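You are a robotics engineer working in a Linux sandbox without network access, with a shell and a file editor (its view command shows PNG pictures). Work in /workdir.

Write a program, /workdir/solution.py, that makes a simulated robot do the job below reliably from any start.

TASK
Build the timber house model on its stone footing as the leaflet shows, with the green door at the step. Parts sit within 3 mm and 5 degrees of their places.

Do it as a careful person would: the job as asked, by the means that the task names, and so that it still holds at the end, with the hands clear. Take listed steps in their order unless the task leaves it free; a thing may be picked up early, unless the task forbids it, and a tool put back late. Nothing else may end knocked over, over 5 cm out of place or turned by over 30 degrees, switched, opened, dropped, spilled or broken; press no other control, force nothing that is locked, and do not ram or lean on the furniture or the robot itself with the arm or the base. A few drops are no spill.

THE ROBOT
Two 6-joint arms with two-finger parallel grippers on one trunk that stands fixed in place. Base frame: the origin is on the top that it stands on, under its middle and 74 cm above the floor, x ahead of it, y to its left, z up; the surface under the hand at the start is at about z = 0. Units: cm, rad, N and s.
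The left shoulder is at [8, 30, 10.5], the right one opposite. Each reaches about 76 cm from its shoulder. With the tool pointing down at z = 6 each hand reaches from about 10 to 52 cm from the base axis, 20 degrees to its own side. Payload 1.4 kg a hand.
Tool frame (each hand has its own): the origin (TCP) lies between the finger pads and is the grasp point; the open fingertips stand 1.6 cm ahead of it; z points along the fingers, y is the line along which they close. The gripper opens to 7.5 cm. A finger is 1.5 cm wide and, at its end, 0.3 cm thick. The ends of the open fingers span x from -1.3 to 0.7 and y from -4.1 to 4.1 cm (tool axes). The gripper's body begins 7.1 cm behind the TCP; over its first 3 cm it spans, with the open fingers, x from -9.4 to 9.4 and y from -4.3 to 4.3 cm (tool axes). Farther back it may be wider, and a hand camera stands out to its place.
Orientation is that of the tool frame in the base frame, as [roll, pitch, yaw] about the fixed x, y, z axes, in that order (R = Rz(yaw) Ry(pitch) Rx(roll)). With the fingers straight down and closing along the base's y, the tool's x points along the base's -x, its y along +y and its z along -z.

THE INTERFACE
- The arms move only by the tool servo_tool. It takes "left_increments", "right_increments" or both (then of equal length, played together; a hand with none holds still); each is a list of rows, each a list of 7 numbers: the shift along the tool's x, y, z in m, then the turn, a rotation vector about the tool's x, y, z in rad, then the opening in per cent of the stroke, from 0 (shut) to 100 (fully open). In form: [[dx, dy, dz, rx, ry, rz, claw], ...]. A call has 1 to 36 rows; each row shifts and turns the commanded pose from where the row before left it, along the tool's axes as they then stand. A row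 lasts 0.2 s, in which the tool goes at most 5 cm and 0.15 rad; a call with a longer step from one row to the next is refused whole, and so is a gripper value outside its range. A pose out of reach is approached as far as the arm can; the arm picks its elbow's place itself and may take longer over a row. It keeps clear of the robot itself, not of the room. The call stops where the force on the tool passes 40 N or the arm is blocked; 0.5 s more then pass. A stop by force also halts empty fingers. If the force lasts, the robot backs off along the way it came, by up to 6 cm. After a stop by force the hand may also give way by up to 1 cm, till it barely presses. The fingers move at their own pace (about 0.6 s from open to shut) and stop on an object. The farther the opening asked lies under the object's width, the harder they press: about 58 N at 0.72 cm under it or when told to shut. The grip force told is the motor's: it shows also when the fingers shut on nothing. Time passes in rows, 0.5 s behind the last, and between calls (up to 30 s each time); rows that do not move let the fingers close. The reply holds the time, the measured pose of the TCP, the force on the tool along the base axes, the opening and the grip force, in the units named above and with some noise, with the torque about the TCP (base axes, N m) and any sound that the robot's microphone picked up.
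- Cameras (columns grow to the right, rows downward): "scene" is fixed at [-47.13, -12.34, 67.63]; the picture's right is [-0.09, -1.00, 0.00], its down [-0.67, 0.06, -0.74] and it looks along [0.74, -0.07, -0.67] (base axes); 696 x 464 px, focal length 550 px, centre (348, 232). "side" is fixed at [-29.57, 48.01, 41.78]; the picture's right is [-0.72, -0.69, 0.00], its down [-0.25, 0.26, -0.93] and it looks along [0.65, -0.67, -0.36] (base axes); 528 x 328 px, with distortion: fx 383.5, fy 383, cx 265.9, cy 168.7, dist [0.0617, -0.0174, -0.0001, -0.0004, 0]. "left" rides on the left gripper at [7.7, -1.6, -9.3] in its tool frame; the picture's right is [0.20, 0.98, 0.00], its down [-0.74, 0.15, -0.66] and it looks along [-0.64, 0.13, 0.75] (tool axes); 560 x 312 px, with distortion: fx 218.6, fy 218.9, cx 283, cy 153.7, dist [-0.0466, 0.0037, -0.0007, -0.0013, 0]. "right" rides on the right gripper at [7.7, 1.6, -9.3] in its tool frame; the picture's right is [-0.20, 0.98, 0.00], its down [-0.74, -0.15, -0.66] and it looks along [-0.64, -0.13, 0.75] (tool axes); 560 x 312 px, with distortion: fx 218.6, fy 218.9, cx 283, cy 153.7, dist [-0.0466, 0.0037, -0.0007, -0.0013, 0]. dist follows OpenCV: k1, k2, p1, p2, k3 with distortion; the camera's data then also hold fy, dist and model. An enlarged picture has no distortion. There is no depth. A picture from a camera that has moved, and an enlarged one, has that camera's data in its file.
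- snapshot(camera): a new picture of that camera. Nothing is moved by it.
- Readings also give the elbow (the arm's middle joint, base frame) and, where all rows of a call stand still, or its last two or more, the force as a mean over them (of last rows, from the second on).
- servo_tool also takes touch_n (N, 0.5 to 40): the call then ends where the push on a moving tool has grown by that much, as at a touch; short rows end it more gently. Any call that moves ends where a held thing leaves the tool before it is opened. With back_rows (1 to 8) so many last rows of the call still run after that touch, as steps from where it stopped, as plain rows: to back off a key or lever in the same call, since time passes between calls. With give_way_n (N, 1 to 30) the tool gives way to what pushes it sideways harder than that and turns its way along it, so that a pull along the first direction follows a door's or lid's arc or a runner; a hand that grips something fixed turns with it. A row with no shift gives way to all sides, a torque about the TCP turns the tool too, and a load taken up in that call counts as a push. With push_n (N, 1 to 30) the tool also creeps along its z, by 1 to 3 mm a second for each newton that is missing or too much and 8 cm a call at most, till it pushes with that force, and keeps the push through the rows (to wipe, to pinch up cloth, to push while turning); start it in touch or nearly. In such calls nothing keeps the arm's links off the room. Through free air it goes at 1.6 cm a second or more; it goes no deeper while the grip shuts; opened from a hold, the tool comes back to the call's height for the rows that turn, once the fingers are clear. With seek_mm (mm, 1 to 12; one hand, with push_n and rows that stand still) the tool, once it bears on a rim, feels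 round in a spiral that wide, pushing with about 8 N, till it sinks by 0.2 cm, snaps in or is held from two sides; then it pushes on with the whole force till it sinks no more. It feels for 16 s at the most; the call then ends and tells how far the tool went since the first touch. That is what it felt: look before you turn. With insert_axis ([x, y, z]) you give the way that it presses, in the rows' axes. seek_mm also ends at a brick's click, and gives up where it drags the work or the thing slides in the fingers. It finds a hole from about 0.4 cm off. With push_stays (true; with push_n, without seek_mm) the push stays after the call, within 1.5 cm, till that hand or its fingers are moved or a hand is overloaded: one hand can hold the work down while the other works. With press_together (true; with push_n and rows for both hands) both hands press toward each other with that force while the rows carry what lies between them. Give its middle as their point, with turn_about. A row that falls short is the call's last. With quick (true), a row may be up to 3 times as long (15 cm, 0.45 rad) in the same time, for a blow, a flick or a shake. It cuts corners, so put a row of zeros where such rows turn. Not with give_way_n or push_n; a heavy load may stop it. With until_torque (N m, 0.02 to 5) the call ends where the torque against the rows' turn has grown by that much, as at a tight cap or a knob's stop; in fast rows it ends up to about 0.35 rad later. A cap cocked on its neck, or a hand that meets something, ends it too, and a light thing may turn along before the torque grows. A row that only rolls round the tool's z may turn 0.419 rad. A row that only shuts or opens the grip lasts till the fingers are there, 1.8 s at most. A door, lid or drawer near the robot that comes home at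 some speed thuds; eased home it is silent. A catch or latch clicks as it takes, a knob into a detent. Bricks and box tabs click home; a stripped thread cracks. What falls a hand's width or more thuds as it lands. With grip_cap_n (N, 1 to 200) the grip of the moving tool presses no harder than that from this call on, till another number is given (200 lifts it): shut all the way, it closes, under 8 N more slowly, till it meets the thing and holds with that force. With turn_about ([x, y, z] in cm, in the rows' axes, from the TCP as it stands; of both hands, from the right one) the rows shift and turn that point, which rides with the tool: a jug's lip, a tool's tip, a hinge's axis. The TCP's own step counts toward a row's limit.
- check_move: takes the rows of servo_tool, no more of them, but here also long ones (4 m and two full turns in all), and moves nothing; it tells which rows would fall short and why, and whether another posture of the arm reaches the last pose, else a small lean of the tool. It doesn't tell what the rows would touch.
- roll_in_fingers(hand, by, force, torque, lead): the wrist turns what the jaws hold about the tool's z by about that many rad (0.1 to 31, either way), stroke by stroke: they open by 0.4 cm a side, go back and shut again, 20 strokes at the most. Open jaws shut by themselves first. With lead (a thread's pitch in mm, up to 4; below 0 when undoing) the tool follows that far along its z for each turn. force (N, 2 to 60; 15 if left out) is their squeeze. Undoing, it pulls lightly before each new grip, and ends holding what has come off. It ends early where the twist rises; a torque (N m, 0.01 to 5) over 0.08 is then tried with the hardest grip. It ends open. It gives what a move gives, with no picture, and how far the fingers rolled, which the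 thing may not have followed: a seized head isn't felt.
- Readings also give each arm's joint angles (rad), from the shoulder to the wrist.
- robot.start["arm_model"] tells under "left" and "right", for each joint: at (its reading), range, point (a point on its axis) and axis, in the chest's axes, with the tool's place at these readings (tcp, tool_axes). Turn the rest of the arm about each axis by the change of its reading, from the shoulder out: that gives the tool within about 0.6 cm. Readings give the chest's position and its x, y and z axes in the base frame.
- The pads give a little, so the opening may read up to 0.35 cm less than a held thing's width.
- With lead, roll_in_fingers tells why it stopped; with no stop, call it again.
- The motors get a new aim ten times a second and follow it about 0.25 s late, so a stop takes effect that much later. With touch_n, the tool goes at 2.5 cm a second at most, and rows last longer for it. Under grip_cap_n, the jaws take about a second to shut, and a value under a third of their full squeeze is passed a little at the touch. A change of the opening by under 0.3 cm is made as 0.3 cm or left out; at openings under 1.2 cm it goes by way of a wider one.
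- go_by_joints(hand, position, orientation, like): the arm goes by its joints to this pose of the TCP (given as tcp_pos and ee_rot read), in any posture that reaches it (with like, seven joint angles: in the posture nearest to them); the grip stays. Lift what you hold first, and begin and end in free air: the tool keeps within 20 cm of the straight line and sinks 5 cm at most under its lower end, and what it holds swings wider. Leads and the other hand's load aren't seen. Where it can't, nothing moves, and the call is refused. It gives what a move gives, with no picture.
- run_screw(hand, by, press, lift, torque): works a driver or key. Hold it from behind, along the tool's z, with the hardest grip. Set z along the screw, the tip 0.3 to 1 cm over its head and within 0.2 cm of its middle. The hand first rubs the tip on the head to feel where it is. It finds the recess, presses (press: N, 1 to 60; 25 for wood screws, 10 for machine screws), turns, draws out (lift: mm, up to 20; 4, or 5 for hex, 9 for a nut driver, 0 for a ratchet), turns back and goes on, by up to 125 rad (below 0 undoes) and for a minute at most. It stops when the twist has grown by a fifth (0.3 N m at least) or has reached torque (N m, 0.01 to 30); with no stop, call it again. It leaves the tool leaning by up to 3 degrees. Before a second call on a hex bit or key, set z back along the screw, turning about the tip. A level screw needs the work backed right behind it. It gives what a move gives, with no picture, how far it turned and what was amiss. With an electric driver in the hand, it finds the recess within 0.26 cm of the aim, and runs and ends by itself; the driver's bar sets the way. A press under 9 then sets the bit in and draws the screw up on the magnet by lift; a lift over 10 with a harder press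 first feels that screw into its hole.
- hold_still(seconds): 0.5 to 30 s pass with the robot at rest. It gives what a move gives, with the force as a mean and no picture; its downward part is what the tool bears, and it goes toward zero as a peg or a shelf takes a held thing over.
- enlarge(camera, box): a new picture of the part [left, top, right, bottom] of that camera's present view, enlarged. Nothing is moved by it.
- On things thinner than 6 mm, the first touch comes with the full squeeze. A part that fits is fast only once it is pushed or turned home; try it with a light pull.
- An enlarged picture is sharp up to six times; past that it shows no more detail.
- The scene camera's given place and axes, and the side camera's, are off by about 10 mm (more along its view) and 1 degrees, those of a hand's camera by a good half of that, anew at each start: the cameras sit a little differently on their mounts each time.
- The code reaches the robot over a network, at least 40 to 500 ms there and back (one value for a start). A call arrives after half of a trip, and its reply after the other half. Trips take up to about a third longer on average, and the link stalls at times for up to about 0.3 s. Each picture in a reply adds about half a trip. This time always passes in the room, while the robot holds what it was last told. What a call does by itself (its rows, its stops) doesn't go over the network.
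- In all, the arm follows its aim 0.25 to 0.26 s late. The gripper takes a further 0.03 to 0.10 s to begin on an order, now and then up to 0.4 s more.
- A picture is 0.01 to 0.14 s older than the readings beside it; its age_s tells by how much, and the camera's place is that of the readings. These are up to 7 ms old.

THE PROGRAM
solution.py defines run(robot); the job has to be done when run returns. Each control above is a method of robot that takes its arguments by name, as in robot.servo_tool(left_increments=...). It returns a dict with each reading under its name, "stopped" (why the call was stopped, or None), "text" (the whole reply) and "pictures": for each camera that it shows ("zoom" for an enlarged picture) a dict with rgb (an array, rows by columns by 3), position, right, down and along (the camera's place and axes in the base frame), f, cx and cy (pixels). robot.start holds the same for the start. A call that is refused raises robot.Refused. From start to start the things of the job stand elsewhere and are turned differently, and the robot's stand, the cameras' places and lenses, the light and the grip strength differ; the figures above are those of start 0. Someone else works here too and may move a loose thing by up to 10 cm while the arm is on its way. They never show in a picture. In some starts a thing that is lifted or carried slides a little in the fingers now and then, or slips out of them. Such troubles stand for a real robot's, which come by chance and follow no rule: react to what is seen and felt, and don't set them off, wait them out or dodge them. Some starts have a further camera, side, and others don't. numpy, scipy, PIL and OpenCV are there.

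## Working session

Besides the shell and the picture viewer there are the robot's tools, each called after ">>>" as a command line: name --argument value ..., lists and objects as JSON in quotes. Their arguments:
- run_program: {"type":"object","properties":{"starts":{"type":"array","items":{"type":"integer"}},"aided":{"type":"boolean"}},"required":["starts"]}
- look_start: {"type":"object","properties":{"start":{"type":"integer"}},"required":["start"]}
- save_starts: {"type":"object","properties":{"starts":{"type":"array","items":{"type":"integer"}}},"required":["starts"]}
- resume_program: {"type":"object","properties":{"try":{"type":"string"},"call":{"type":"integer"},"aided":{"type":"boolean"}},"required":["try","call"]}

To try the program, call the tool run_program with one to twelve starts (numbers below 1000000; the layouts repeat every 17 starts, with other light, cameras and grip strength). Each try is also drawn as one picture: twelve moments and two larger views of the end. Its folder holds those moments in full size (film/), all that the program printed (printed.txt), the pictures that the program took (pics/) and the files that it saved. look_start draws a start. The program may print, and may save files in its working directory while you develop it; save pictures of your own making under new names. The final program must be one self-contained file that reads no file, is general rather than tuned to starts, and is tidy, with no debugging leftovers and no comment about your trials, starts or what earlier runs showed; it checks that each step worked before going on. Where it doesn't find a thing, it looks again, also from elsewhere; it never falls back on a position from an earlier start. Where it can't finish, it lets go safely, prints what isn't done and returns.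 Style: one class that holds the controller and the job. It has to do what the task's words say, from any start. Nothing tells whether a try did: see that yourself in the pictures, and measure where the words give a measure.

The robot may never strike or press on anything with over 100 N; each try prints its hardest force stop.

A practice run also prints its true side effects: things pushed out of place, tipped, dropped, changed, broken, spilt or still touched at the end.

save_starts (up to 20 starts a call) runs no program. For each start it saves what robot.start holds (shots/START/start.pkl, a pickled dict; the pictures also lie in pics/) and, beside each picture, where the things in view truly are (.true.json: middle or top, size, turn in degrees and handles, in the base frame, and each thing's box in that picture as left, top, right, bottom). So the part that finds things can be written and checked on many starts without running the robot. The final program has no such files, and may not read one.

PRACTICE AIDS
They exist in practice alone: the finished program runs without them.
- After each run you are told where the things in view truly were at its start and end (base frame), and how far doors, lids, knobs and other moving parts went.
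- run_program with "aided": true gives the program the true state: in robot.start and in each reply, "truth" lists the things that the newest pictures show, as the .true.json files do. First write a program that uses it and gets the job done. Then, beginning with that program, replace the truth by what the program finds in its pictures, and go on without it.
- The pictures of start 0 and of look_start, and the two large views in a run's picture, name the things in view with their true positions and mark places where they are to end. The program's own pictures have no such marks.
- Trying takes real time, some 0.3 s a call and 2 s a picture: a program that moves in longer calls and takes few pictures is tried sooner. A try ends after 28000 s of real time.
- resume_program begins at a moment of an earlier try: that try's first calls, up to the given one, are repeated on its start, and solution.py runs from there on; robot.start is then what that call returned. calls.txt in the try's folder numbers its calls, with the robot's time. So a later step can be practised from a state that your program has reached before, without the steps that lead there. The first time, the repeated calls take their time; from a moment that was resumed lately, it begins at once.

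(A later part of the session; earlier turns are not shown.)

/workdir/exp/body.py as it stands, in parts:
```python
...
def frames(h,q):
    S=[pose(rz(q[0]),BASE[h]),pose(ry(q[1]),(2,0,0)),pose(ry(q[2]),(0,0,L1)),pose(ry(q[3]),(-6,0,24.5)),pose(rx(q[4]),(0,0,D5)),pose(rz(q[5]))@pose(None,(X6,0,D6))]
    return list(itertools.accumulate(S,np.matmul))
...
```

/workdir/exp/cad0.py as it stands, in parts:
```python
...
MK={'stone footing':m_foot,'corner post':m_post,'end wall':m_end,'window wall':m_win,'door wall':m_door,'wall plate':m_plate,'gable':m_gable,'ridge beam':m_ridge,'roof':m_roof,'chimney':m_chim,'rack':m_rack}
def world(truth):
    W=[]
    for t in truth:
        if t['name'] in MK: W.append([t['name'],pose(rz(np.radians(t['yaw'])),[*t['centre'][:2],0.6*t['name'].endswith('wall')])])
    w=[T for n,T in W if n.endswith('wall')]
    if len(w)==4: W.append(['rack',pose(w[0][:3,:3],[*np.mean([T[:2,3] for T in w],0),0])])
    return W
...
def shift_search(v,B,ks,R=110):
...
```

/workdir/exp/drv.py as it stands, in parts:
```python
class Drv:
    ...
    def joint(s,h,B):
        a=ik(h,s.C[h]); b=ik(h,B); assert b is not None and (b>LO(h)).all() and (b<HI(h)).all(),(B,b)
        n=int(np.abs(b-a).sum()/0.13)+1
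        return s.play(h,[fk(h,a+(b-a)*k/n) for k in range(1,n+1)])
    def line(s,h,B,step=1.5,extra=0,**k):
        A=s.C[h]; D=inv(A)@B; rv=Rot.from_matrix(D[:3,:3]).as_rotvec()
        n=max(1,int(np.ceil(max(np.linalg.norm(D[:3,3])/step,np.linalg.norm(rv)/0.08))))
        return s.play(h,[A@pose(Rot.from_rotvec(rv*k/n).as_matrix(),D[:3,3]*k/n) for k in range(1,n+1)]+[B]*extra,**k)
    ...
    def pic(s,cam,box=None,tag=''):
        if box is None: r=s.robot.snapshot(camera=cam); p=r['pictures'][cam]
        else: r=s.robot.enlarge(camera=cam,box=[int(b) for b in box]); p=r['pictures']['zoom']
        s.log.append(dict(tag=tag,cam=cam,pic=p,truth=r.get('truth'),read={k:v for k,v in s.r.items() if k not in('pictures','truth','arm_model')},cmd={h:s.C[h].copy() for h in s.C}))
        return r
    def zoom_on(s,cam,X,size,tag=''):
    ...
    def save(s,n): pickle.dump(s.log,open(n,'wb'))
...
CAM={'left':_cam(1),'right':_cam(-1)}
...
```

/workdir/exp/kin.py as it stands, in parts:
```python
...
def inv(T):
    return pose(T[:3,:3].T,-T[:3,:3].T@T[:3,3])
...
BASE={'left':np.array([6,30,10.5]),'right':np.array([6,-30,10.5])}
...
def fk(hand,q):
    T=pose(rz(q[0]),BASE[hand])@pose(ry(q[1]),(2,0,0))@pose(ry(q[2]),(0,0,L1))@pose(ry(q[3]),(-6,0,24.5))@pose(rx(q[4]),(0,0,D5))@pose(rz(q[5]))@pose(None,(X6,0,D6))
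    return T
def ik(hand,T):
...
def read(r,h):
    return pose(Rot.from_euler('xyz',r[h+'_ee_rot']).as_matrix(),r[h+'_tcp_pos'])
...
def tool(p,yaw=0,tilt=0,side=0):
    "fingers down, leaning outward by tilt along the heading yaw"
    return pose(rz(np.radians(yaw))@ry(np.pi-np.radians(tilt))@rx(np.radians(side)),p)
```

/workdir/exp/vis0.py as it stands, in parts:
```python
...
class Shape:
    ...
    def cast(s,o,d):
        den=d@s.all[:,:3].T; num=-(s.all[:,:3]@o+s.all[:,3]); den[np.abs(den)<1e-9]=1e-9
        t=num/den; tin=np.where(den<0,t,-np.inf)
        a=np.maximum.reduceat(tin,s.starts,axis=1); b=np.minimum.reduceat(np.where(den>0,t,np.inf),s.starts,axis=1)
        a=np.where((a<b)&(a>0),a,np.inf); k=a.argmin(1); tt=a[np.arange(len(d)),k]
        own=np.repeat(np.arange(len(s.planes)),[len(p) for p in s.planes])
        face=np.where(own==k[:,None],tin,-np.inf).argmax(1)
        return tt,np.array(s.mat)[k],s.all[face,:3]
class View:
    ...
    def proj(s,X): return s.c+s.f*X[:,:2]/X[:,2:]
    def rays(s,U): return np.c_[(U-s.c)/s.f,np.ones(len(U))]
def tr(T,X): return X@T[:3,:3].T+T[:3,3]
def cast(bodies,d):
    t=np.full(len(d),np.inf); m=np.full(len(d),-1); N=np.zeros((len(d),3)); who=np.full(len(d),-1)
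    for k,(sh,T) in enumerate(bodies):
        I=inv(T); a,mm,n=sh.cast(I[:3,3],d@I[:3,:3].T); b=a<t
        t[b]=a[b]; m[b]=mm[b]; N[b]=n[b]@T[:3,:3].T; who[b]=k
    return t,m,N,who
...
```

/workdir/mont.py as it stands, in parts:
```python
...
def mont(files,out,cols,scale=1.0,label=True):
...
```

```bash
cd /workdir/exp && cat > t.py <<'E'
exec(open('body.py').read().split("SP=")[0])
np.set_printoptions(precision=2,suppress=True,linewidth=170)
for r,z,t in [(20,18,0),(20,21,8),(15,18,0),(12,18,0),(15,20,0),(26,24,15),(22,25,15),(18,24,10),(14,24,10),(10,22,0)]:
    T=tool((6+r,-30,z),0,t); q=ik('right',T); F=frames('right',q)
    print(r,z,t,q,'elbow',F[2][:3,3]-BASE['right']*[1,1,0],'cam',(T@CAM['right'])[:3,3]-BASE['right']*[1,1,0] if 0 else (T@[7.7,1.6,-9.3,1])[:3]-BASE['right']*[1,1,0])
E
python3 t.py
```

```text
20 18 0 [ 0.   -0.09  1.69  1.54 -0.    0.  ] elbow [-0.28  0.   36.8 ] cam [12.3  1.6 27.3]
20 21 8 [ 0.   -0.17  1.63  1.55 -0.    0.  ] elbow [-2.59  0.   36.5 ] cam [11.08  1.6  29.14]
15 18 0 [ 0.   -0.27  1.84  1.57 -0.    0.  ] elbow [-5.08  0.   35.93] cam [ 7.3  1.6 27.3]
12 18 0 [ 0.   -0.38  1.91  1.61 -0.    0.  ] elbow [-7.83  0.   35.  ] cam [ 4.3  1.6 27.3]
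15 20 0 [ 0.   -0.25  1.74  1.65 -0.    0.  ] elbow [-4.54  0.   36.08] cam [ 7.3  1.6 29.3]
26 24 15 [ 0.   -0.02  1.36  1.54 -0.    0.  ] elbow [ 1.55  0.   36.9 ] cam [16.16  1.6  30.99]
22 25 15 [ 0.   -0.14  1.43  1.6  -0.    0.  ] elbow [-1.76  0.   36.63] cam [12.16  1.6  31.99]
18 24 10 [ 0.   -0.23  1.53  1.66 -0.    0.  ] elbow [-3.92  0.   36.23] cam [ 8.8   1.6  31.82]
14 24 10 [ 0.   -0.36  1.62  1.71 -0.    0.  ] elbow [-7.32  0.   35.2 ] cam [ 4.8   1.6  31.82]
10 22 0 [ 0.   -0.4   1.75  1.79 -0.    0.  ] elbow [-8.21  0.   34.84] cam [ 2.3  1.6 31.3]
```

```bash
cd /workdir && cat > exp/e6.py <<'E'
def run(robot):
    d=Drv(robot)
    def Q(h,pan,near=False):
        s=-1 if h=='left' else 1
        return fk(h,np.array([s*np.radians(pan),*((-0.33,1.95,1.48) if near else (-0.15,1.70,1.48)),0,0]))
    for h in BASE: d.line(h,Q(h,0),step=3); d.joint(h,Q(h,-30))
    for h in BASE:
        for pan in (-30,10,50,90):
            d.joint(h,Q(h,pan)); d.line(h,d.C[h])
            for b in ([0,0,560,312],[0,0,300,167],[260,0,560,167]): d.pic(h,b,f'far{pan}')
        for pan in (120,65,10):
            d.joint(h,Q(h,pan,True)); d.line(h,d.C[h]); d.pic(h,[0,0,560,312],f'near{pan}')
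        d.joint(h,Q(h,-30))
    for c in ('scene','side'):
        if c in robot.start['pictures']:
            d.last=robot.start['pictures']; d.zoom_on(c,(25,0,0),70,c)
    d.save('log.pkl')
E
cat exp/kin.py exp/drv.py exp/e6.py > solution.py
```

```text
(no output)
```

>>> run_program --starts '[17,18,19,20,21,23,26,28,31,32]'

```text
start 17: the program ran to its end; ended at 60 s after 66 calls; force stops 0; side effects: none; picture: runs/010_start17/film.png
truly, at the start (base frame, cm): stone footing middle [26.8, -14.1, 1.3], turned -40.0 degrees; corner post middle [10.8, -15.2, 4.9], turned -28.0 degrees; corner post middle [-7.4, -19.5, 1.0], turned -59.0 degrees; corner post middle [7.3, -8.6, 4.9], turned -19.0 degrees; corner post middle [-8.7, -7.5, 4.9], turned 81.0 degrees; window wall middle [10.4, 6.6, 3.9], turned 48.0 degrees; end wall middle [14.5, 3.0, 3.9], turned 48.0 degrees; end wall middle [6.3, 10.3, 3.9], turned 48.0 degrees; door wall middle [2.2, 13.9, 3.9], turned 48.0 degrees; wall plate middle [28.9, -37.5, 0.5], turned -29.0 degrees; wall plate middle [21.3, -38.1, 0.5], turned -46.0 degrees; gable middle [43.3, -21.4, 2.3], turned -50.0 degrees; gable middle [48.3, -27.3, 2.3], turned -39.0 degrees; ridge beam middle [40.3, -34.9, 2.6], turned -48.0 degrees; roof middle [67.1, -28.9, 3.2], turned -39.0 degrees; chimney middle [44.1, -47.4, 1.5], turned -79.0 degrees
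truly, at the end (base frame, cm): stone footing middle [26.8, -14.1, 1.3], turned -40.0 degrees; corner post middle [10.8, -15.2, 4.9], turned -28.0 degrees; corner post middle [-7.4, -19.5, 1.0], turned -59.0 degrees; corner post middle [7.3, -8.6, 4.9], turned -19.0 degrees; corner post middle [-8.7, -7.5, 4.9], turned 81.0 degrees; window wall middle [10.4, 6.6, 3.9], turned 48.0 degrees; end wall middle [14.5, 3.0, 3.9], turned 48.0 degrees; end wall middle [6.3, 10.3, 3.9], turned 48.0 degrees; door wall middle [2.2, 13.9, 3.9], turned 48.0 degrees; wall plate middle [28.9, -37.5, 0.5], turned -29.0 degrees; wall plate middle [21.3, -38.1, 0.5], turned -46.0 degrees; gable middle [43.3, -21.4, 2.3], turned -50.0 degrees; gable middle [48.3, -27.3, 2.3], turned -39.0 degrees; ridge beam middle [40.3, -34.9, 2.6], turned -48.0 degrees; roof middle [67.1, -28.9, 3.2], turned -39.0 degrees; chimney middle [44.1, -47.4, 1.5], turned -79.0 degrees

start 18: the program ran to its end; ended at 67 s after 66 calls; force stops 0; side effects: none; picture: runs/010_start18/film.png
truly, at the start (base frame, cm): stone footing middle [39.0, 16.9, 1.3], turned -84.0 degrees; corner post middle [19.9, 22.0, 4.9], turned -87.0 degrees; corner post middle [16.4, 36.2, 4.9], turned -14.0 degrees; corner post middle [23.6, 40.5, 4.9], turned -120.0 degrees; corner post middle [28.9, 56.3, 4.9], turned 4.0 degrees; window wall middle [35.9, 37.7, 3.9], turned -25.0 degrees; end wall middle [33.6, 32.7, 3.9], turned -25.0 degrees; end wall middle [38.2, 42.7, 3.9], turned -25.0 degrees; door wall middle [40.6, 47.7, 3.9], turned -25.0 degrees; wall plate middle [13.9, 3.0, 0.5], turned -104.0 degrees; wall plate middle [21.9, -12.1, 0.5], turned -90.0 degrees; gable middle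 [37.8, 0.1, 2.3], turned -90.0 degrees; gable middle [37.3, -6.6, 2.3], turned -115.0 degrees; ridge beam middle [29.5, -8.0, 2.6], turned -90.0 degrees; roof middle [44.4, -20.6, 3.2], turned -88.0 degrees; chimney middle [26.6, -24.2, 1.5], turned -78.0 degrees
truly, at the end (base frame, cm): stone footing middle [39.0, 16.9, 1.3], turned -84.0 degrees; corner post middle [19.9, 22.0, 4.9], turned -87.0 degrees; corner post middle [16.4, 36.2, 4.9], turned -14.0 degrees; corner post middle [23.6, 40.5, 4.9], turned -120.0 degrees; corner post middle [28.9, 56.3, 4.9], turned 4.0 degrees; window wall middle [35.9, 37.7, 3.9], turned -25.0 degrees; end wall middle [33.6, 32.7, 3.9], turned -25.0 degrees; end wall middle [38.2, 42.7, 3.9], turned -25.0 degrees; door wall middle [40.6, 47.7, 3.9], turned -25.0 degrees; wall plate middle [13.9, 3.0, 0.5], turned -104.0 degrees; wall plate middle [21.9, -12.1, 0.5], turned -90.0 degrees; gable middle [37.8, 0.1, 2.3], turned -90.0 degrees; gable middle [37.3, -6.6, 2.3], turned -115.0 degrees; ridge beam middle [29.5, -8.0, 2.6], turned -90.0 degrees; roof middle [44.4, -20.6, 3.2], turned -88.0 degrees; chimney middle [26.6, -24.2, 1.5], turned -78.0 degrees

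start 19: the program ran to its end; ended at 50 s after 66 calls; force stops 0; side effects: none; picture: runs/010_start19/film.png
truly, at the start (base frame, cm): stone footing middle [33.0, 16.0, 1.3], turned -82.0 degrees; corner post middle [22.2, 29.7, 4.9], turned -108.0 degrees; corner post middle [16.7, 28.9, 4.9], turned 38.0 degrees; corner post middle [17.4, 39.3, 4.9], turned -73.0 degrees; corner post middle [20.2, 48.8, 4.9], turned -23.0 degrees; window wall middle [39.9, 42.8, 3.9], turned 6.0 degrees; end wall middle [40.6, 37.3, 3.9], turned 6.0 degrees; end wall middle [39.3, 48.3, 3.9], turned 6.0 degrees; door wall middle [38.7, 53.7, 3.9], turned 6.0 degrees; wall plate middle [12.5, 5.4, 0.5], turned -95.0 degrees; wall plate middle [19.2, -2.4, 0.5], turned -88.0 degrees; gable middle [40.8, -0.4, 2.3], turned -87.0 degrees; gable middle [41.4, -6.6, 2.3], turned -89.0 degrees; ridge beam middle [31.5, -12.8, 2.6], turned -77.0 degrees; roof middle [49.6, -20.4, 3.2], turned -123.0 degrees; chimney middle [35.1, -26.0, 1.5], turned -111.0 degrees
truly, at the end (base frame, cm): stone footing middle [33.0, 16.0, 1.3], turned -82.0 degrees; corner post middle [22.2, 29.7, 4.9], turned -108.0 degrees; corner post middle [16.7, 28.9, 4.9], turned 38.0 degrees; corner post middle [17.4, 39.3, 4.9], turned -73.0 degrees; corner post middle [20.2, 48.8, 4.9], turned -23.0 degrees; window wall middle [39.9, 42.8, 3.9], turned 6.0 degrees; end wall middle [40.6, 37.3, 3.9], turned 6.0 degrees; end wall middle [39.3, 48.3, 3.9], turned 6.0 degrees; door wall middle [38.7, 53.7, 3.9], turned 6.0 degrees; wall plate middle [12.5, 5.4, 0.5], turned -95.0 degrees; wall plate middle [19.2, -2.4, 0.5], turned -88.0 degrees; gable middle [40.8, -0.4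, 2.3], turned -87.0 degrees; gable middle [41.4, -6.6, 2.3], turned -89.0 degrees; ridge beam middle [31.5, -12.8, 2.6], turned -77.0 degrees; roof middle [49.6, -20.4, 3.2], turned -123.0 degrees; chimney middle [35.1, -26.0, 1.5], turned -111.0 degrees

start 20: the program ran to its end; ended at 87 s after 66 calls; force stops 0; side effects: none; picture: runs/010_start20/film.png
truly, at the start (base frame, cm): stone footing middle [35.0, 16.6, 1.3], turned -105.0 degrees; corner post middle [21.8, 31.1, 4.9], turned -75.0 degrees; corner post middle [25.2, 37.7, 4.9], turned -28.0 degrees; corner post middle [19.0, 46.4, 4.9], turned -94.0 degrees; corner post middle [21.9, 50.6, 4.9], turned -1.0 degrees; window wall middle [34.6, 38.4, 3.9], turned -7.0 degrees; end wall middle [33.9, 32.9, 3.9], turned -7.0 degrees; end wall middle [35.2, 43.9, 3.9], turned -7.0 degrees; door wall middle [35.8, 49.3, 3.9], turned -7.0 degrees; wall plate middle [9.1, 5.7, 0.5], turned -85.0 degrees; wall plate middle [16.8, -3.2, 0.5], turned -92.0 degrees; gable middle [39.4, -2.2, 2.3], turned -83.0 degrees; gable middle [41.4, -8.7, 2.3], turned -99.0 degrees; ridge beam middle [28.6, -7.8, 2.6], turned -94.0 degrees; roof middle [41.6, -24.7, 3.2], turned -112.0 degrees; chimney middle [23.7, -13.4, 1.5], turned -56.0 degrees
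truly, at the end (base frame, cm): stone footing middle [35.0, 16.6, 1.3], turned -105.0 degrees; corner post middle [21.8, 31.1, 4.9], turned -75.0 degrees; corner post middle [25.2, 37.7, 4.9], turned -28.0 degrees; corner post middle [19.0, 46.4, 4.9], turned -94.0 degrees; corner post middle [21.9, 50.6, 4.9], turned -1.0 degrees; window wall middle [34.6, 38.4, 3.9], turned -7.0 degrees; end wall middle [33.9, 32.9, 3.9], turned -7.0 degrees; end wall middle [35.2, 43.9, 3.9], turned -7.0 degrees; door wall middle [35.8, 49.3, 3.9], turned -7.0 degrees; wall plate middle [9.1, 5.7, 0.5], turned -85.0 degrees; wall plate middle [16.8, -3.2, 0.5], turned -92.0 degrees; gable middle [39.4, -2.2, 2.3], turned -83.0 degrees; gable middle [41.4, -8.7, 2.3], turned -99.0 degrees; ridge beam middle [28.6, -7.8, 2.6], turned -94.0 degrees; roof middle [41.6, -24.7, 3.2], turned -112.0 degrees; chimney middle [23.7, -13.4, 1.5], turned -56.0 degrees

start 21: the program ran to its end; ended at 59 s after 66 calls; force stops 0; side effects: none; picture: runs/010_start21/film.png
truly, at the start (base frame, cm): stone footing middle [37.5, 13.5, 1.3], turned -88.0 degrees; corner post middle [24.6, 28.9, 4.9], turned -124.0 degrees; corner post middle [17.3, 37.4, 4.9], turned 30.0 degrees; corner post middle [16.5, 42.1, 4.9], turned -61.0 degrees; corner post middle [13.7, 48.5, 4.9], turned 32.0 degrees; window wall middle [36.3, 41.1, 3.9], turned -1.0 degrees; end wall middle [36.2, 35.6, 3.9], turned -1.0 degrees; end wall middle [36.4, 46.6, 3.9], turned -1.0 degrees; door wall middle [36.5, 52.1, 3.9], turned -1.0 degrees; wall plate middle [16.8, -9.1, 0.5], turned -54.0 degrees; wall plate middle [26.4, -9.8, 0.5], turned -90.0 degrees; gable middle [39.3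, 0.2, 2.3], turned -89.0 degrees; gable middle [42.5, -10.4, 2.3], turned -87.0 degrees; ridge beam middle [32.3, -10.8, 2.6], turned -74.0 degrees; roof middle [48.1, -23.8, 3.2], turned -77.0 degrees; chimney middle [17.7, -21.9, 1.5], turned -89.0 degrees
truly, at the end (base frame, cm): stone footing middle [37.5, 13.5, 1.3], turned -88.0 degrees; corner post middle [24.6, 28.9, 4.9], turned -124.0 degrees; corner post middle [17.3, 37.4, 4.9], turned 30.0 degrees; corner post middle [16.5, 42.1, 4.9], turned -61.0 degrees; corner post middle [13.7, 48.5, 4.9], turned 32.0 degrees; window wall middle [36.3, 41.1, 3.9], turned -1.0 degrees; end wall middle [36.2, 35.6, 3.9], turned -1.0 degrees; end wall middle [36.4, 46.6, 3.9], turned -1.0 degrees; door wall middle [36.5, 52.1, 3.9], turned -1.0 degrees; wall plate middle [16.8, -9.1, 0.5], turned -54.0 degrees; wall plate middle [26.4, -9.8, 0.5], turned -90.0 degrees; gable middle [39.3, 0.2, 2.3], turned -89.0 degrees; gable middle [42.5, -10.4, 2.3], turned -87.0 degrees; ridge beam middle [32.3, -10.8, 2.6], turned -74.0 degrees; roof middle [48.1, -23.8, 3.2], turned -77.0 degrees; chimney middle [17.7, -21.9, 1.5], turned -89.0 degrees

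start 23: the program ran to its end; ended at 55 s after 66 calls; force stops 0; side effects: none; picture: runs/010_start23/film.png
truly, at the start (base frame, cm): stone footing middle [38.3, 15.4, 1.3], turned -111.0 degrees; corner post middle [17.1, 23.7, 4.9], turned -99.0 degrees; corner post middle [24.3, 38.1, 4.9], turned 26.0 degrees; corner post middle [31.1, 43.1, 4.9], turned -125.0 degrees; corner post middle [31.8, 55.0, 4.9], turned 25.0 degrees; window wall middle [42.7, 37.1, 3.9], turned 14.0 degrees; end wall middle [44.0, 31.7, 3.9], turned 14.0 degrees; end wall middle [41.4, 42.4, 3.9], turned 14.0 degrees; door wall middle [40.1, 47.8, 3.9], turned 14.0 degrees; wall plate middle [15.4, -9.9, 0.5], turned -68.0 degrees; wall plate middle [25.1, -10.1, 0.5], turned -95.0 degrees; gable middle [38.6, -0.4, 2.3], turned -94.0 degrees; gable middle [39.4, -7.4, 2.3], turned -83.0 degrees; ridge beam middle [28.9, -8.5, 2.6], turned -90.0 degrees; roof middle [42.6, -22.2, 3.2], turned -112.0 degrees; chimney middle [29.1, -26.9, 1.5], turned -125.0 degrees
truly, at the end (base frame, cm): stone footing middle [38.3, 15.4, 1.3], turned -111.0 degrees; corner post middle [17.1, 23.7, 4.9], turned -99.0 degrees; corner post middle [24.3, 38.1, 4.9], turned 26.0 degrees; corner post middle [31.1, 43.1, 4.9], turned -125.0 degrees; corner post middle [31.8, 55.0, 4.9], turned 25.0 degrees; window wall middle [42.7, 37.1, 3.9], turned 14.0 degrees; end wall middle [44.0, 31.7, 3.9], turned 14.0 degrees; end wall middle [41.4, 42.4, 3.9], turned 14.0 degrees; door wall middle [40.1, 47.8, 3.9], turned 14.0 degrees; wall plate middle [15.4, -9.9, 0.5], turned -68.0 degrees; wall plate middle [25.1, -10.1, 0.5], turned -95.0 degrees; gable middle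 [38.6, -0.4, 2.3], turned -94.0 degrees; gable middle [39.4, -7.4, 2.3], turned -83.0 degrees; ridge beam middle [28.9, -8.5, 2.6], turned -90.0 degrees; roof middle [42.6, -22.2, 3.2], turned -112.0 degrees; chimney middle [29.1, -26.9, 1.5], turned -125.0 degrees

start 26: the program ran to its end; ended at 56 s after 66 calls; force stops 0; side effects: none; picture: runs/010_start26/film.png
truly, at the start (base frame, cm): stone footing middle [35.6, 14.9, 1.3], turned -67.0 degrees; corner post middle [14.5, 21.9, 4.9], turned -68.0 degrees; corner post middle [28.5, 30.8, 4.9], turned -6.0 degrees; corner post middle [18.7, 36.5, 4.9], turned -128.0 degrees; corner post middle [28.1, 51.6, 4.9], turned -23.0 degrees; window wall middle [36.3, 42.9, 3.9], turned -6.0 degrees; end wall middle [35.7, 37.4, 3.9], turned -6.0 degrees; end wall middle [36.9, 48.3, 3.9], turned -6.0 degrees; door wall middle [37.5, 53.8, 3.9], turned -6.0 degrees; wall plate middle [18.3, -0.7, 0.5], turned -78.0 degrees; wall plate middle [24.4, -7.1, 0.5], turned -96.0 degrees; gable middle [41.3, -1.3, 2.3], turned -103.0 degrees; gable middle [37.5, -7.0, 2.3], turned -91.0 degrees; ridge beam middle [29.5, -8.0, 2.6], turned -90.0 degrees; roof middle [50.3, -23.9, 3.2], turned -112.0 degrees; chimney middle [30.4, -23.7, 1.5], turned -129.0 degrees
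truly, at the end (base frame, cm): stone footing middle [35.6, 14.9, 1.3], turned -67.0 degrees; corner post middle [14.5, 21.9, 4.9], turned -68.0 degrees; corner post middle [28.5, 30.8, 4.9], turned -6.0 degrees; corner post middle [18.7, 36.5, 4.9], turned -128.0 degrees; corner post middle [28.1, 51.6, 4.9], turned -23.0 degrees; window wall middle [36.3, 42.9, 3.9], turned -6.0 degrees; end wall middle [35.7, 37.4, 3.9], turned -6.0 degrees; end wall middle [36.9, 48.3, 3.9], turned -6.0 degrees; door wall middle [37.5, 53.8, 3.9], turned -6.0 degrees; wall plate middle [18.3, -0.7, 0.5], turned -78.0 degrees; wall plate middle [24.4, -7.1, 0.5], turned -96.0 degrees; gable middle [41.3, -1.3, 2.3], turned -103.0 degrees; gable middle [37.5, -7.0, 2.3], turned -91.0 degrees; ridge beam middle [29.5, -8.0, 2.6], turned -90.0 degrees; roof middle [50.3, -23.9, 3.2], turned -112.0 degrees; chimney middle [30.4, -23.7, 1.5], turned -129.0 degrees

start 28: the program ran to its end; ended at 67 s after 66 calls; force stops 0; side effects: none; picture: runs/010_start28/film.png
truly, at the start (base frame, cm): stone footing middle [39.2, 13.1, 1.3], turned -100.0 degrees; corner post middle [19.1, 17.6, 4.9], turned -65.0 degrees; corner post middle [21.0, 26.0, 4.9], turned -19.0 degrees; corner post middle [25.7, 30.3, 4.9], turned -64.0 degrees; corner post middle [12.8, 35.6, 4.9], turned 0.0 degrees; window wall middle [38.3, 38.4, 3.9], turned -8.0 degrees; end wall middle [37.5, 32.9, 3.9], turned -8.0 degrees; end wall middle [39.1, 43.8, 3.9], turned -8.0 degrees; door wall middle [39.9, 49.3, 3.9], turned -8.0 degrees; wall plate middle [17.6, -8.0, 0.5], turned -97.0 degrees; wall plate middle [24.7, -13.7, 0.5], turned -90.0 degrees; gable middle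 [38.9, -1.2, 2.3], turned -91.0 degrees; gable middle [37.5, -6.3, 2.3], turned -105.0 degrees; ridge beam middle [28.8, -12.7, 2.6], turned -89.0 degrees; roof middle [48.5, -24.0, 3.2], turned -80.0 degrees; chimney middle [36.2, -27.2, 1.5], turned -60.0 degrees
truly, at the end (base frame, cm): stone footing middle [39.2, 13.1, 1.3], turned -100.0 degrees; corner post middle [19.1, 17.6, 4.9], turned -65.0 degrees; corner post middle [21.0, 26.0, 4.9], turned -19.0 degrees; corner post middle [25.7, 30.3, 4.9], turned -64.0 degrees; corner post middle [12.8, 35.6, 4.9], turned 0.0 degrees; window wall middle [38.3, 38.4, 3.9], turned -8.0 degrees; end wall middle [37.5, 32.9, 3.9], turned -8.0 degrees; end wall middle [39.1, 43.8, 3.9], turned -8.0 degrees; door wall middle [39.9, 49.3, 3.9], turned -8.0 degrees; wall plate middle [17.6, -8.0, 0.5], turned -97.0 degrees; wall plate middle [24.7, -13.7, 0.5], turned -90.0 degrees; gable middle [38.9, -1.2, 2.3], turned -91.0 degrees; gable middle [37.5, -6.3, 2.3], turned -105.0 degrees; ridge beam middle [28.8, -12.7, 2.6], turned -89.0 degrees; roof middle [48.5, -24.0, 3.2], turned -80.0 degrees; chimney middle [36.2, -27.2, 1.5], turned -60.0 degrees

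start 31: the program ran to its end; ended at 55 s after 66 calls; force stops 0; side effects: none; picture: runs/010_start31/film.png
truly, at the start (base frame, cm): stone footing middle [30.2, -13.0, 1.3], turned -36.0 degrees; corner post middle [12.1, -19.0, 4.9], turned -56.0 degrees; corner post middle [2.4, -9.2, 4.9], turned 13.0 degrees; corner post middle [1.1, -17.6, 4.9], turned -6.0 degrees; corner post middle [-2.0, -12.1, 4.9], turned 65.0 degrees; window wall middle [11.9, 4.6, 3.9], turned 38.0 degrees; end wall middle [15.4, 0.3, 3.9], turned 38.0 degrees; end wall middle [8.5, 8.9, 3.9], turned 38.0 degrees; door wall middle [5.1, 13.2, 3.9], turned 38.0 degrees; wall plate middle [26.5, -46.3, 0.5], turned -10.0 degrees; wall plate middle [29.3, -34.2, 0.5], turned -34.0 degrees; gable middle [42.9, -22.4, 2.3], turned -58.0 degrees; gable middle [48.7, -28.7, 2.3], turned -48.0 degrees; ridge beam middle [42.9, -36.8, 2.6], turned -45.0 degrees; roof middle [66.8, -29.8, 3.2], turned -49.0 degrees; chimney middle [56.5, -46.3, 1.5], turned -81.0 degrees
truly, at the end (base frame, cm): stone footing middle [30.2, -13.0, 1.3], turned -36.0 degrees; corner post middle [12.1, -19.0, 4.9], turned -56.0 degrees; corner post middle [2.4, -9.2, 4.9], turned 13.0 degrees; corner post middle [1.1, -17.6, 4.9], turned -6.0 degrees; corner post middle [-2.0, -12.1, 4.9], turned 65.0 degrees; window wall middle [11.9, 4.6, 3.9], turned 38.0 degrees; end wall middle [15.4, 0.3, 3.9], turned 38.0 degrees; end wall middle [8.5, 8.9, 3.9], turned 38.0 degrees; door wall middle [5.1, 13.2, 3.9], turned 38.0 degrees; wall plate middle [26.5, -46.3, 0.5], turned -10.0 degrees; wall plate middle [29.3, -34.2, 0.5], turned -34.0 degrees; gable middle [42.9, -22.4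, 2.3], turned -58.0 degrees; gable middle [48.7, -28.7, 2.3], turned -48.0 degrees; ridge beam middle [42.9, -36.8, 2.6], turned -45.0 degrees; roof middle [66.8, -29.8, 3.2], turned -49.0 degrees; chimney middle [56.5, -46.3, 1.5], turned -81.0 degrees

start 32: the program ran to its end; ended at 51 s after 66 calls; force stops 0; side effects: none; picture: runs/010_start32/film.png
truly, at the start (base frame, cm): stone footing middle [40.3, -2.6, 1.3], turned -90.0 degrees; corner post middle [21.6, 13.8, 4.9], turned -104.0 degrees; corner post middle [22.9, 18.8, 4.9], turned 31.0 degrees; corner post middle [13.1, 18.6, 4.9], turned -112.0 degrees; corner post middle [18.9, 32.2, 4.9], turned 7.0 degrees; window wall middle [40.9, 20.2, 3.9], turned -13.0 degrees; end wall middle [39.7, 14.9, 3.9], turned -13.0 degrees; end wall middle [42.2, 25.6, 3.9], turned -13.0 degrees; door wall middle [43.5, 30.9, 3.9], turned -13.0 degrees; wall plate middle [20.0, -18.7, 0.5], turned -97.0 degrees; wall plate middle [24.7, -28.0, 0.5], turned -90.0 degrees; gable middle [39.3, -21.8, 2.3], turned -81.0 degrees; gable middle [39.1, -28.2, 2.3], turned -94.0 degrees; ridge beam middle [30.0, -26.1, 2.6], turned -88.0 degrees; roof middle [45.1, -41.4, 3.2], turned -78.0 degrees; chimney middle [30.9, -38.2, 1.5], turned -111.0 degrees
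truly, at the end (base frame, cm): stone footing middle [40.3, -2.6, 1.3], turned -90.0 degrees; corner post middle [21.6, 13.8, 4.9], turned -104.0 degrees; corner post middle [22.9, 18.8, 4.9], turned 31.0 degrees; corner post middle [13.1, 18.6, 4.9], turned -112.0 degrees; corner post middle [18.9, 32.2, 4.9], turned 7.0 degrees; window wall middle [40.9, 20.2, 3.9], turned -13.0 degrees; end wall middle [39.7, 14.9, 3.9], turned -13.0 degrees; end wall middle [42.2, 25.6, 3.9], turned -13.0 degrees; door wall middle [43.5, 30.9, 3.9], turned -13.0 degrees; wall plate middle [20.0, -18.7, 0.5], turned -97.0 degrees; wall plate middle [24.7, -28.0, 0.5], turned -90.0 degrees; gable middle [39.3, -21.8, 2.3], turned -81.0 degrees; gable middle [39.1, -28.2, 2.3], turned -94.0 degrees; ridge beam middle [30.0, -26.1, 2.6], turned -88.0 degrees; roof middle [45.1, -41.4, 3.2], turned -78.0 degrees; chimney middle [30.9, -38.2, 1.5], turned -111.0 degrees
```

```bash
ls /workdir/runs/ /workdir/runs/010_start17
```

```text
/workdir/runs/:
002_start5
004_start5
005_start10
005_start5
005_start7
006_start5
007_start13
007_start15
007_start5
007_start8
008_start13
008_start5
008_start8
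009_start8
010_start17
010_start18
010_start19
010_start20
010_start21
010_start23
010_start26
010_start28
010_start31
010_start32

/workdir/runs/010_start17:
calls.txt
film
film.png
log.pkl
pics
printed.txt
solution.py
```

```bash
cd /workdir && cat > exp/t.py <<'E'
import pickle,sys; sys.path.insert(0,'..'); from mont import mont
ims=[]
for n in (17,28):
    L=pickle.load(open(f'../runs/010_start{n}/log.pkl','rb'))
    ims+=[e['pic']['rgb'][...,::-1].copy() for e in L if e['cam'] in('left','right') and e['pic']['f']<250 and e['tag'] not in ('near10','near65')]
mont(ims,'../v/a.png',5,0.68)
E
cd exp && python3 t.py
```

```text
(no output)
```

View /workdir/v/a.png

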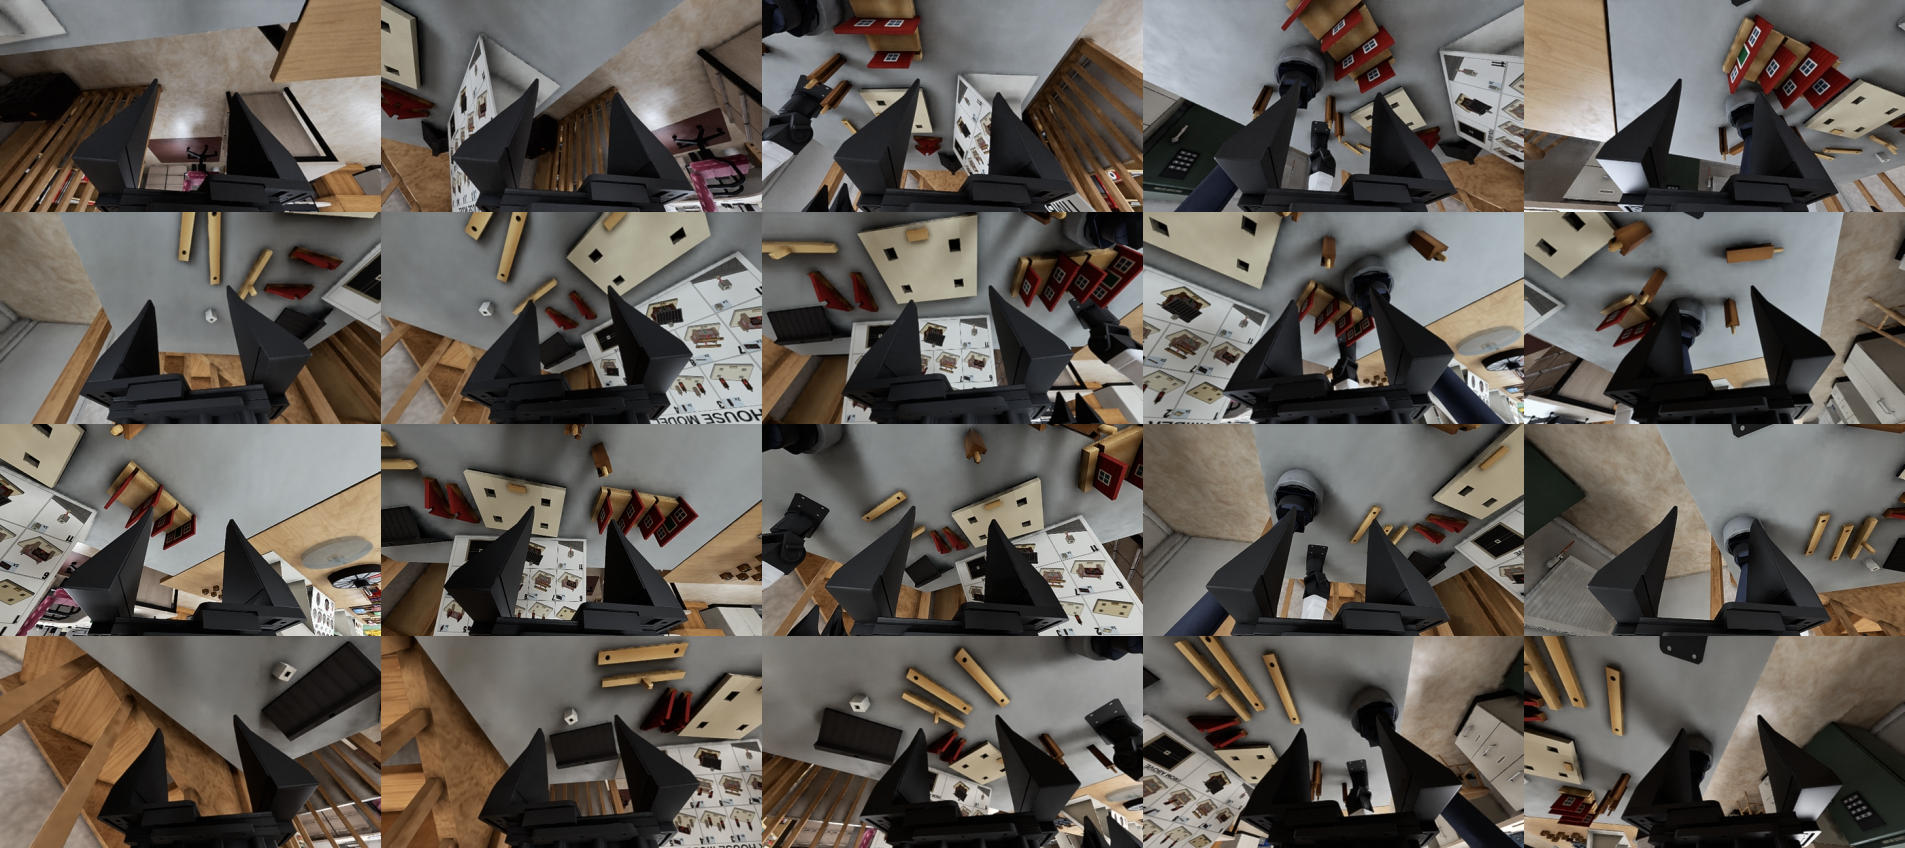

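```bash
cd /workdir/exp && cat > col.py <<'E'
from cad0 import *
import json,glob,os
np.set_printoptions(precision=2,suppress=True,linewidth=170)
SH={k:Shape(*f()) for k,f in MK.items()}
names=['cream','dark','light','brown','red','roof','chim','table']
rows=[]
for n in [1,2,3,4,5,6,7,8,9,10,11,12,13,15,16,18,19,20,32]:
  s=pickle.load(open(f'../shots/{n}/start.pkl','rb'))
  for c in ('scene','side'):
    v=View(s['pictures'][c]); W=world(json.load(open(f'../shots/{n}/pics/000_{c}.true.json'))['things']); B=[(SH[k],inv(v.T)@T) for k,T in W]
    D,sc=shift_search(v,B,range(len(B)),25); B=[(a,D@b) for a,b in B]; C=D@inv(v.T)
    H,Wd=v.rgb.shape[:2]; U=np.stack(np.meshgrid(np.arange(Wd),np.arange(H)),-1).reshape(-1,2).astype(float)
    r=v.rays(U); I=inv(C); d=r@I[:3,:3].T; X=I[:3,3]-d*(I[2,3]/d[:,2:]); on=(X[:,0]>5)&(X[:,0]<65)&(np.abs(X[:,1])<60)&(d[:,2]<0)
    m=np.full(len(U),-1); idx=np.where(on)[0]; t,mm,N,who=cast(B,r[idx]); m[idx]=mm
    m[(m<0)&(X[:,0]>10)&(X[:,0]<32)&(np.abs(X[:,1])<22)]=7
    m=m.reshape(H,Wd); L=np.log(cv2.GaussianBlur(v.im,(0,0),0.7)+3); F=np.stack([L[...,0]-L[...,1],L[...,1]-L[...,2],L[...,1]],-1)
    if (m==7).sum()<100: continue
    tb=np.median(F[m==7],0); o=[tb]
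    for k in range(7):
        e=cv2.erode((m==k).astype(np.uint8),np.ones((3,3),np.uint8))>0
        o.append(np.median(F[e],0)-tb if e.sum()>10 else np.full(3,np.nan))
    rows.append(o)
R=np.array(rows)
for k,nm in enumerate(['table']+names[:7]): print(nm,np.nanpercentile(R[:,k],[10,25,50,75,90],axis=0).T.round(2).tolist())
E
python3 col.py 2>&1 | grep -v Warn
cat > t.py <<'E'
from cad0 import *
np.set_printoptions(precision=2,suppress=True,linewidth=170)
SH={k:Shape(*f()) for k,f in MK.items()}
out=pickle.load(open('cal3.pkl','rb'))
for run,res in out.items():
    LOG=pickle.load(open(f'../runs/{run}/log.pkl','rb')); W=world(LOG[0]['truth'])
    for h in BASE:
        o=[]
        for r in res:
            if r[0]!=h: continue
            v=r[5]; U=v.proj(tr(r[6],np.array([[0,0,2.5],[2,2,2.5],[-2,2,2.5],[-3,-1,2.5],[3,-1,2.5]]))).astype(int).clip(0,[559,311]); o.append(np.median(v.im[U[:,1],U[:,0]],0))
        o=np.array(o); print(run,h,o[::3].astype(int).tolist())
E
python3 t.py
```

```text
table [[-0.04, -0.03, 0.0, 0.01, 0.03], [-0.04, -0.02, 0.01, 0.02, 0.04], [4.41, 4.61, 4.73, 4.81, 4.88]]
cream [[0.07, 0.07, 0.08, 0.08, 0.09], [0.14, 0.15, 0.16, 0.17, 0.18], [0.18, 0.22, 0.26, 0.35, 0.53]]
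dark [[-0.0, 0.01, 0.05, 0.08, 0.12], [0.0, 0.02, 0.09, 0.12, 0.16], [-2.87, -2.05, -1.5, -1.08, -0.65]]
light [[0.22, 0.23, 0.24, 0.25, 0.26], [0.39, 0.4, 0.42, 0.43, 0.44], [-0.29, -0.2, -0.07, 0.07, 0.21]]
brown [[0.42, 0.45, 0.48, 0.51, 0.53], [0.37, 0.44, 0.54, 0.57, 0.58], [-1.68, -1.35, -0.82, -0.61, -0.49]]
red [[0.88, 1.08, 1.19, 1.27, 1.3], [0.08, 0.1, 0.13, 0.16, 0.18], [-2.41, -1.77, -1.45, -1.18, -1.02]]
roof [[0.03, 0.06, 0.08, 0.11, 0.14], [-0.01, -0.0, 0.02, 0.05, 0.06], [-1.88, -1.58, -1.44, -1.22, -0.14]]
chim [[0.01, 0.01, 0.02, 0.03, 0.04], [0.01, 0.02, 0.03, 0.04, 0.06], [-0.3, -0.08, 0.1, 0.28, 0.59]]
005_start5 left [[193, 174, 141], [178, 159, 130], [181, 159, 129], [187, 166, 134], [189, 167, 137], [172, 154, 124], [185, 166, 134], [198, 178, 145]]
005_start5 right [[172, 157, 132], [152, 137, 113], [174, 155, 127], [163, 145, 119], [171, 154, 126], [152, 137, 112], [119, 107, 93], [164, 147, 120]]
005_start7 left [[178, 166, 141], [182, 167, 140], [159, 146, 118], [164, 151, 130], [167, 156, 131], [153, 138, 113], [161, 149, 124], [157, 144, 122]]
005_start7 right [[153, 143, 122], [146, 138, 117], [145, 136, 116], [145, 134, 115], [138, 127, 110], [137, 125, 107], [146, 137, 117], [156, 147, 127]]
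005_start10 left [[178, 164, 138], [164, 149, 123], [163, 151, 127], [161, 147, 124], [183, 168, 142], [174, 160, 134], [169, 154, 128], [171, 158, 133]]
005_start10 right [[20, 18, 17], [11, 10, 9], [162, 148, 123], [158, 145, 122], [158, 145, 120], [156, 144, 121], [27, 24, 19], [163, 150, 127]]
```

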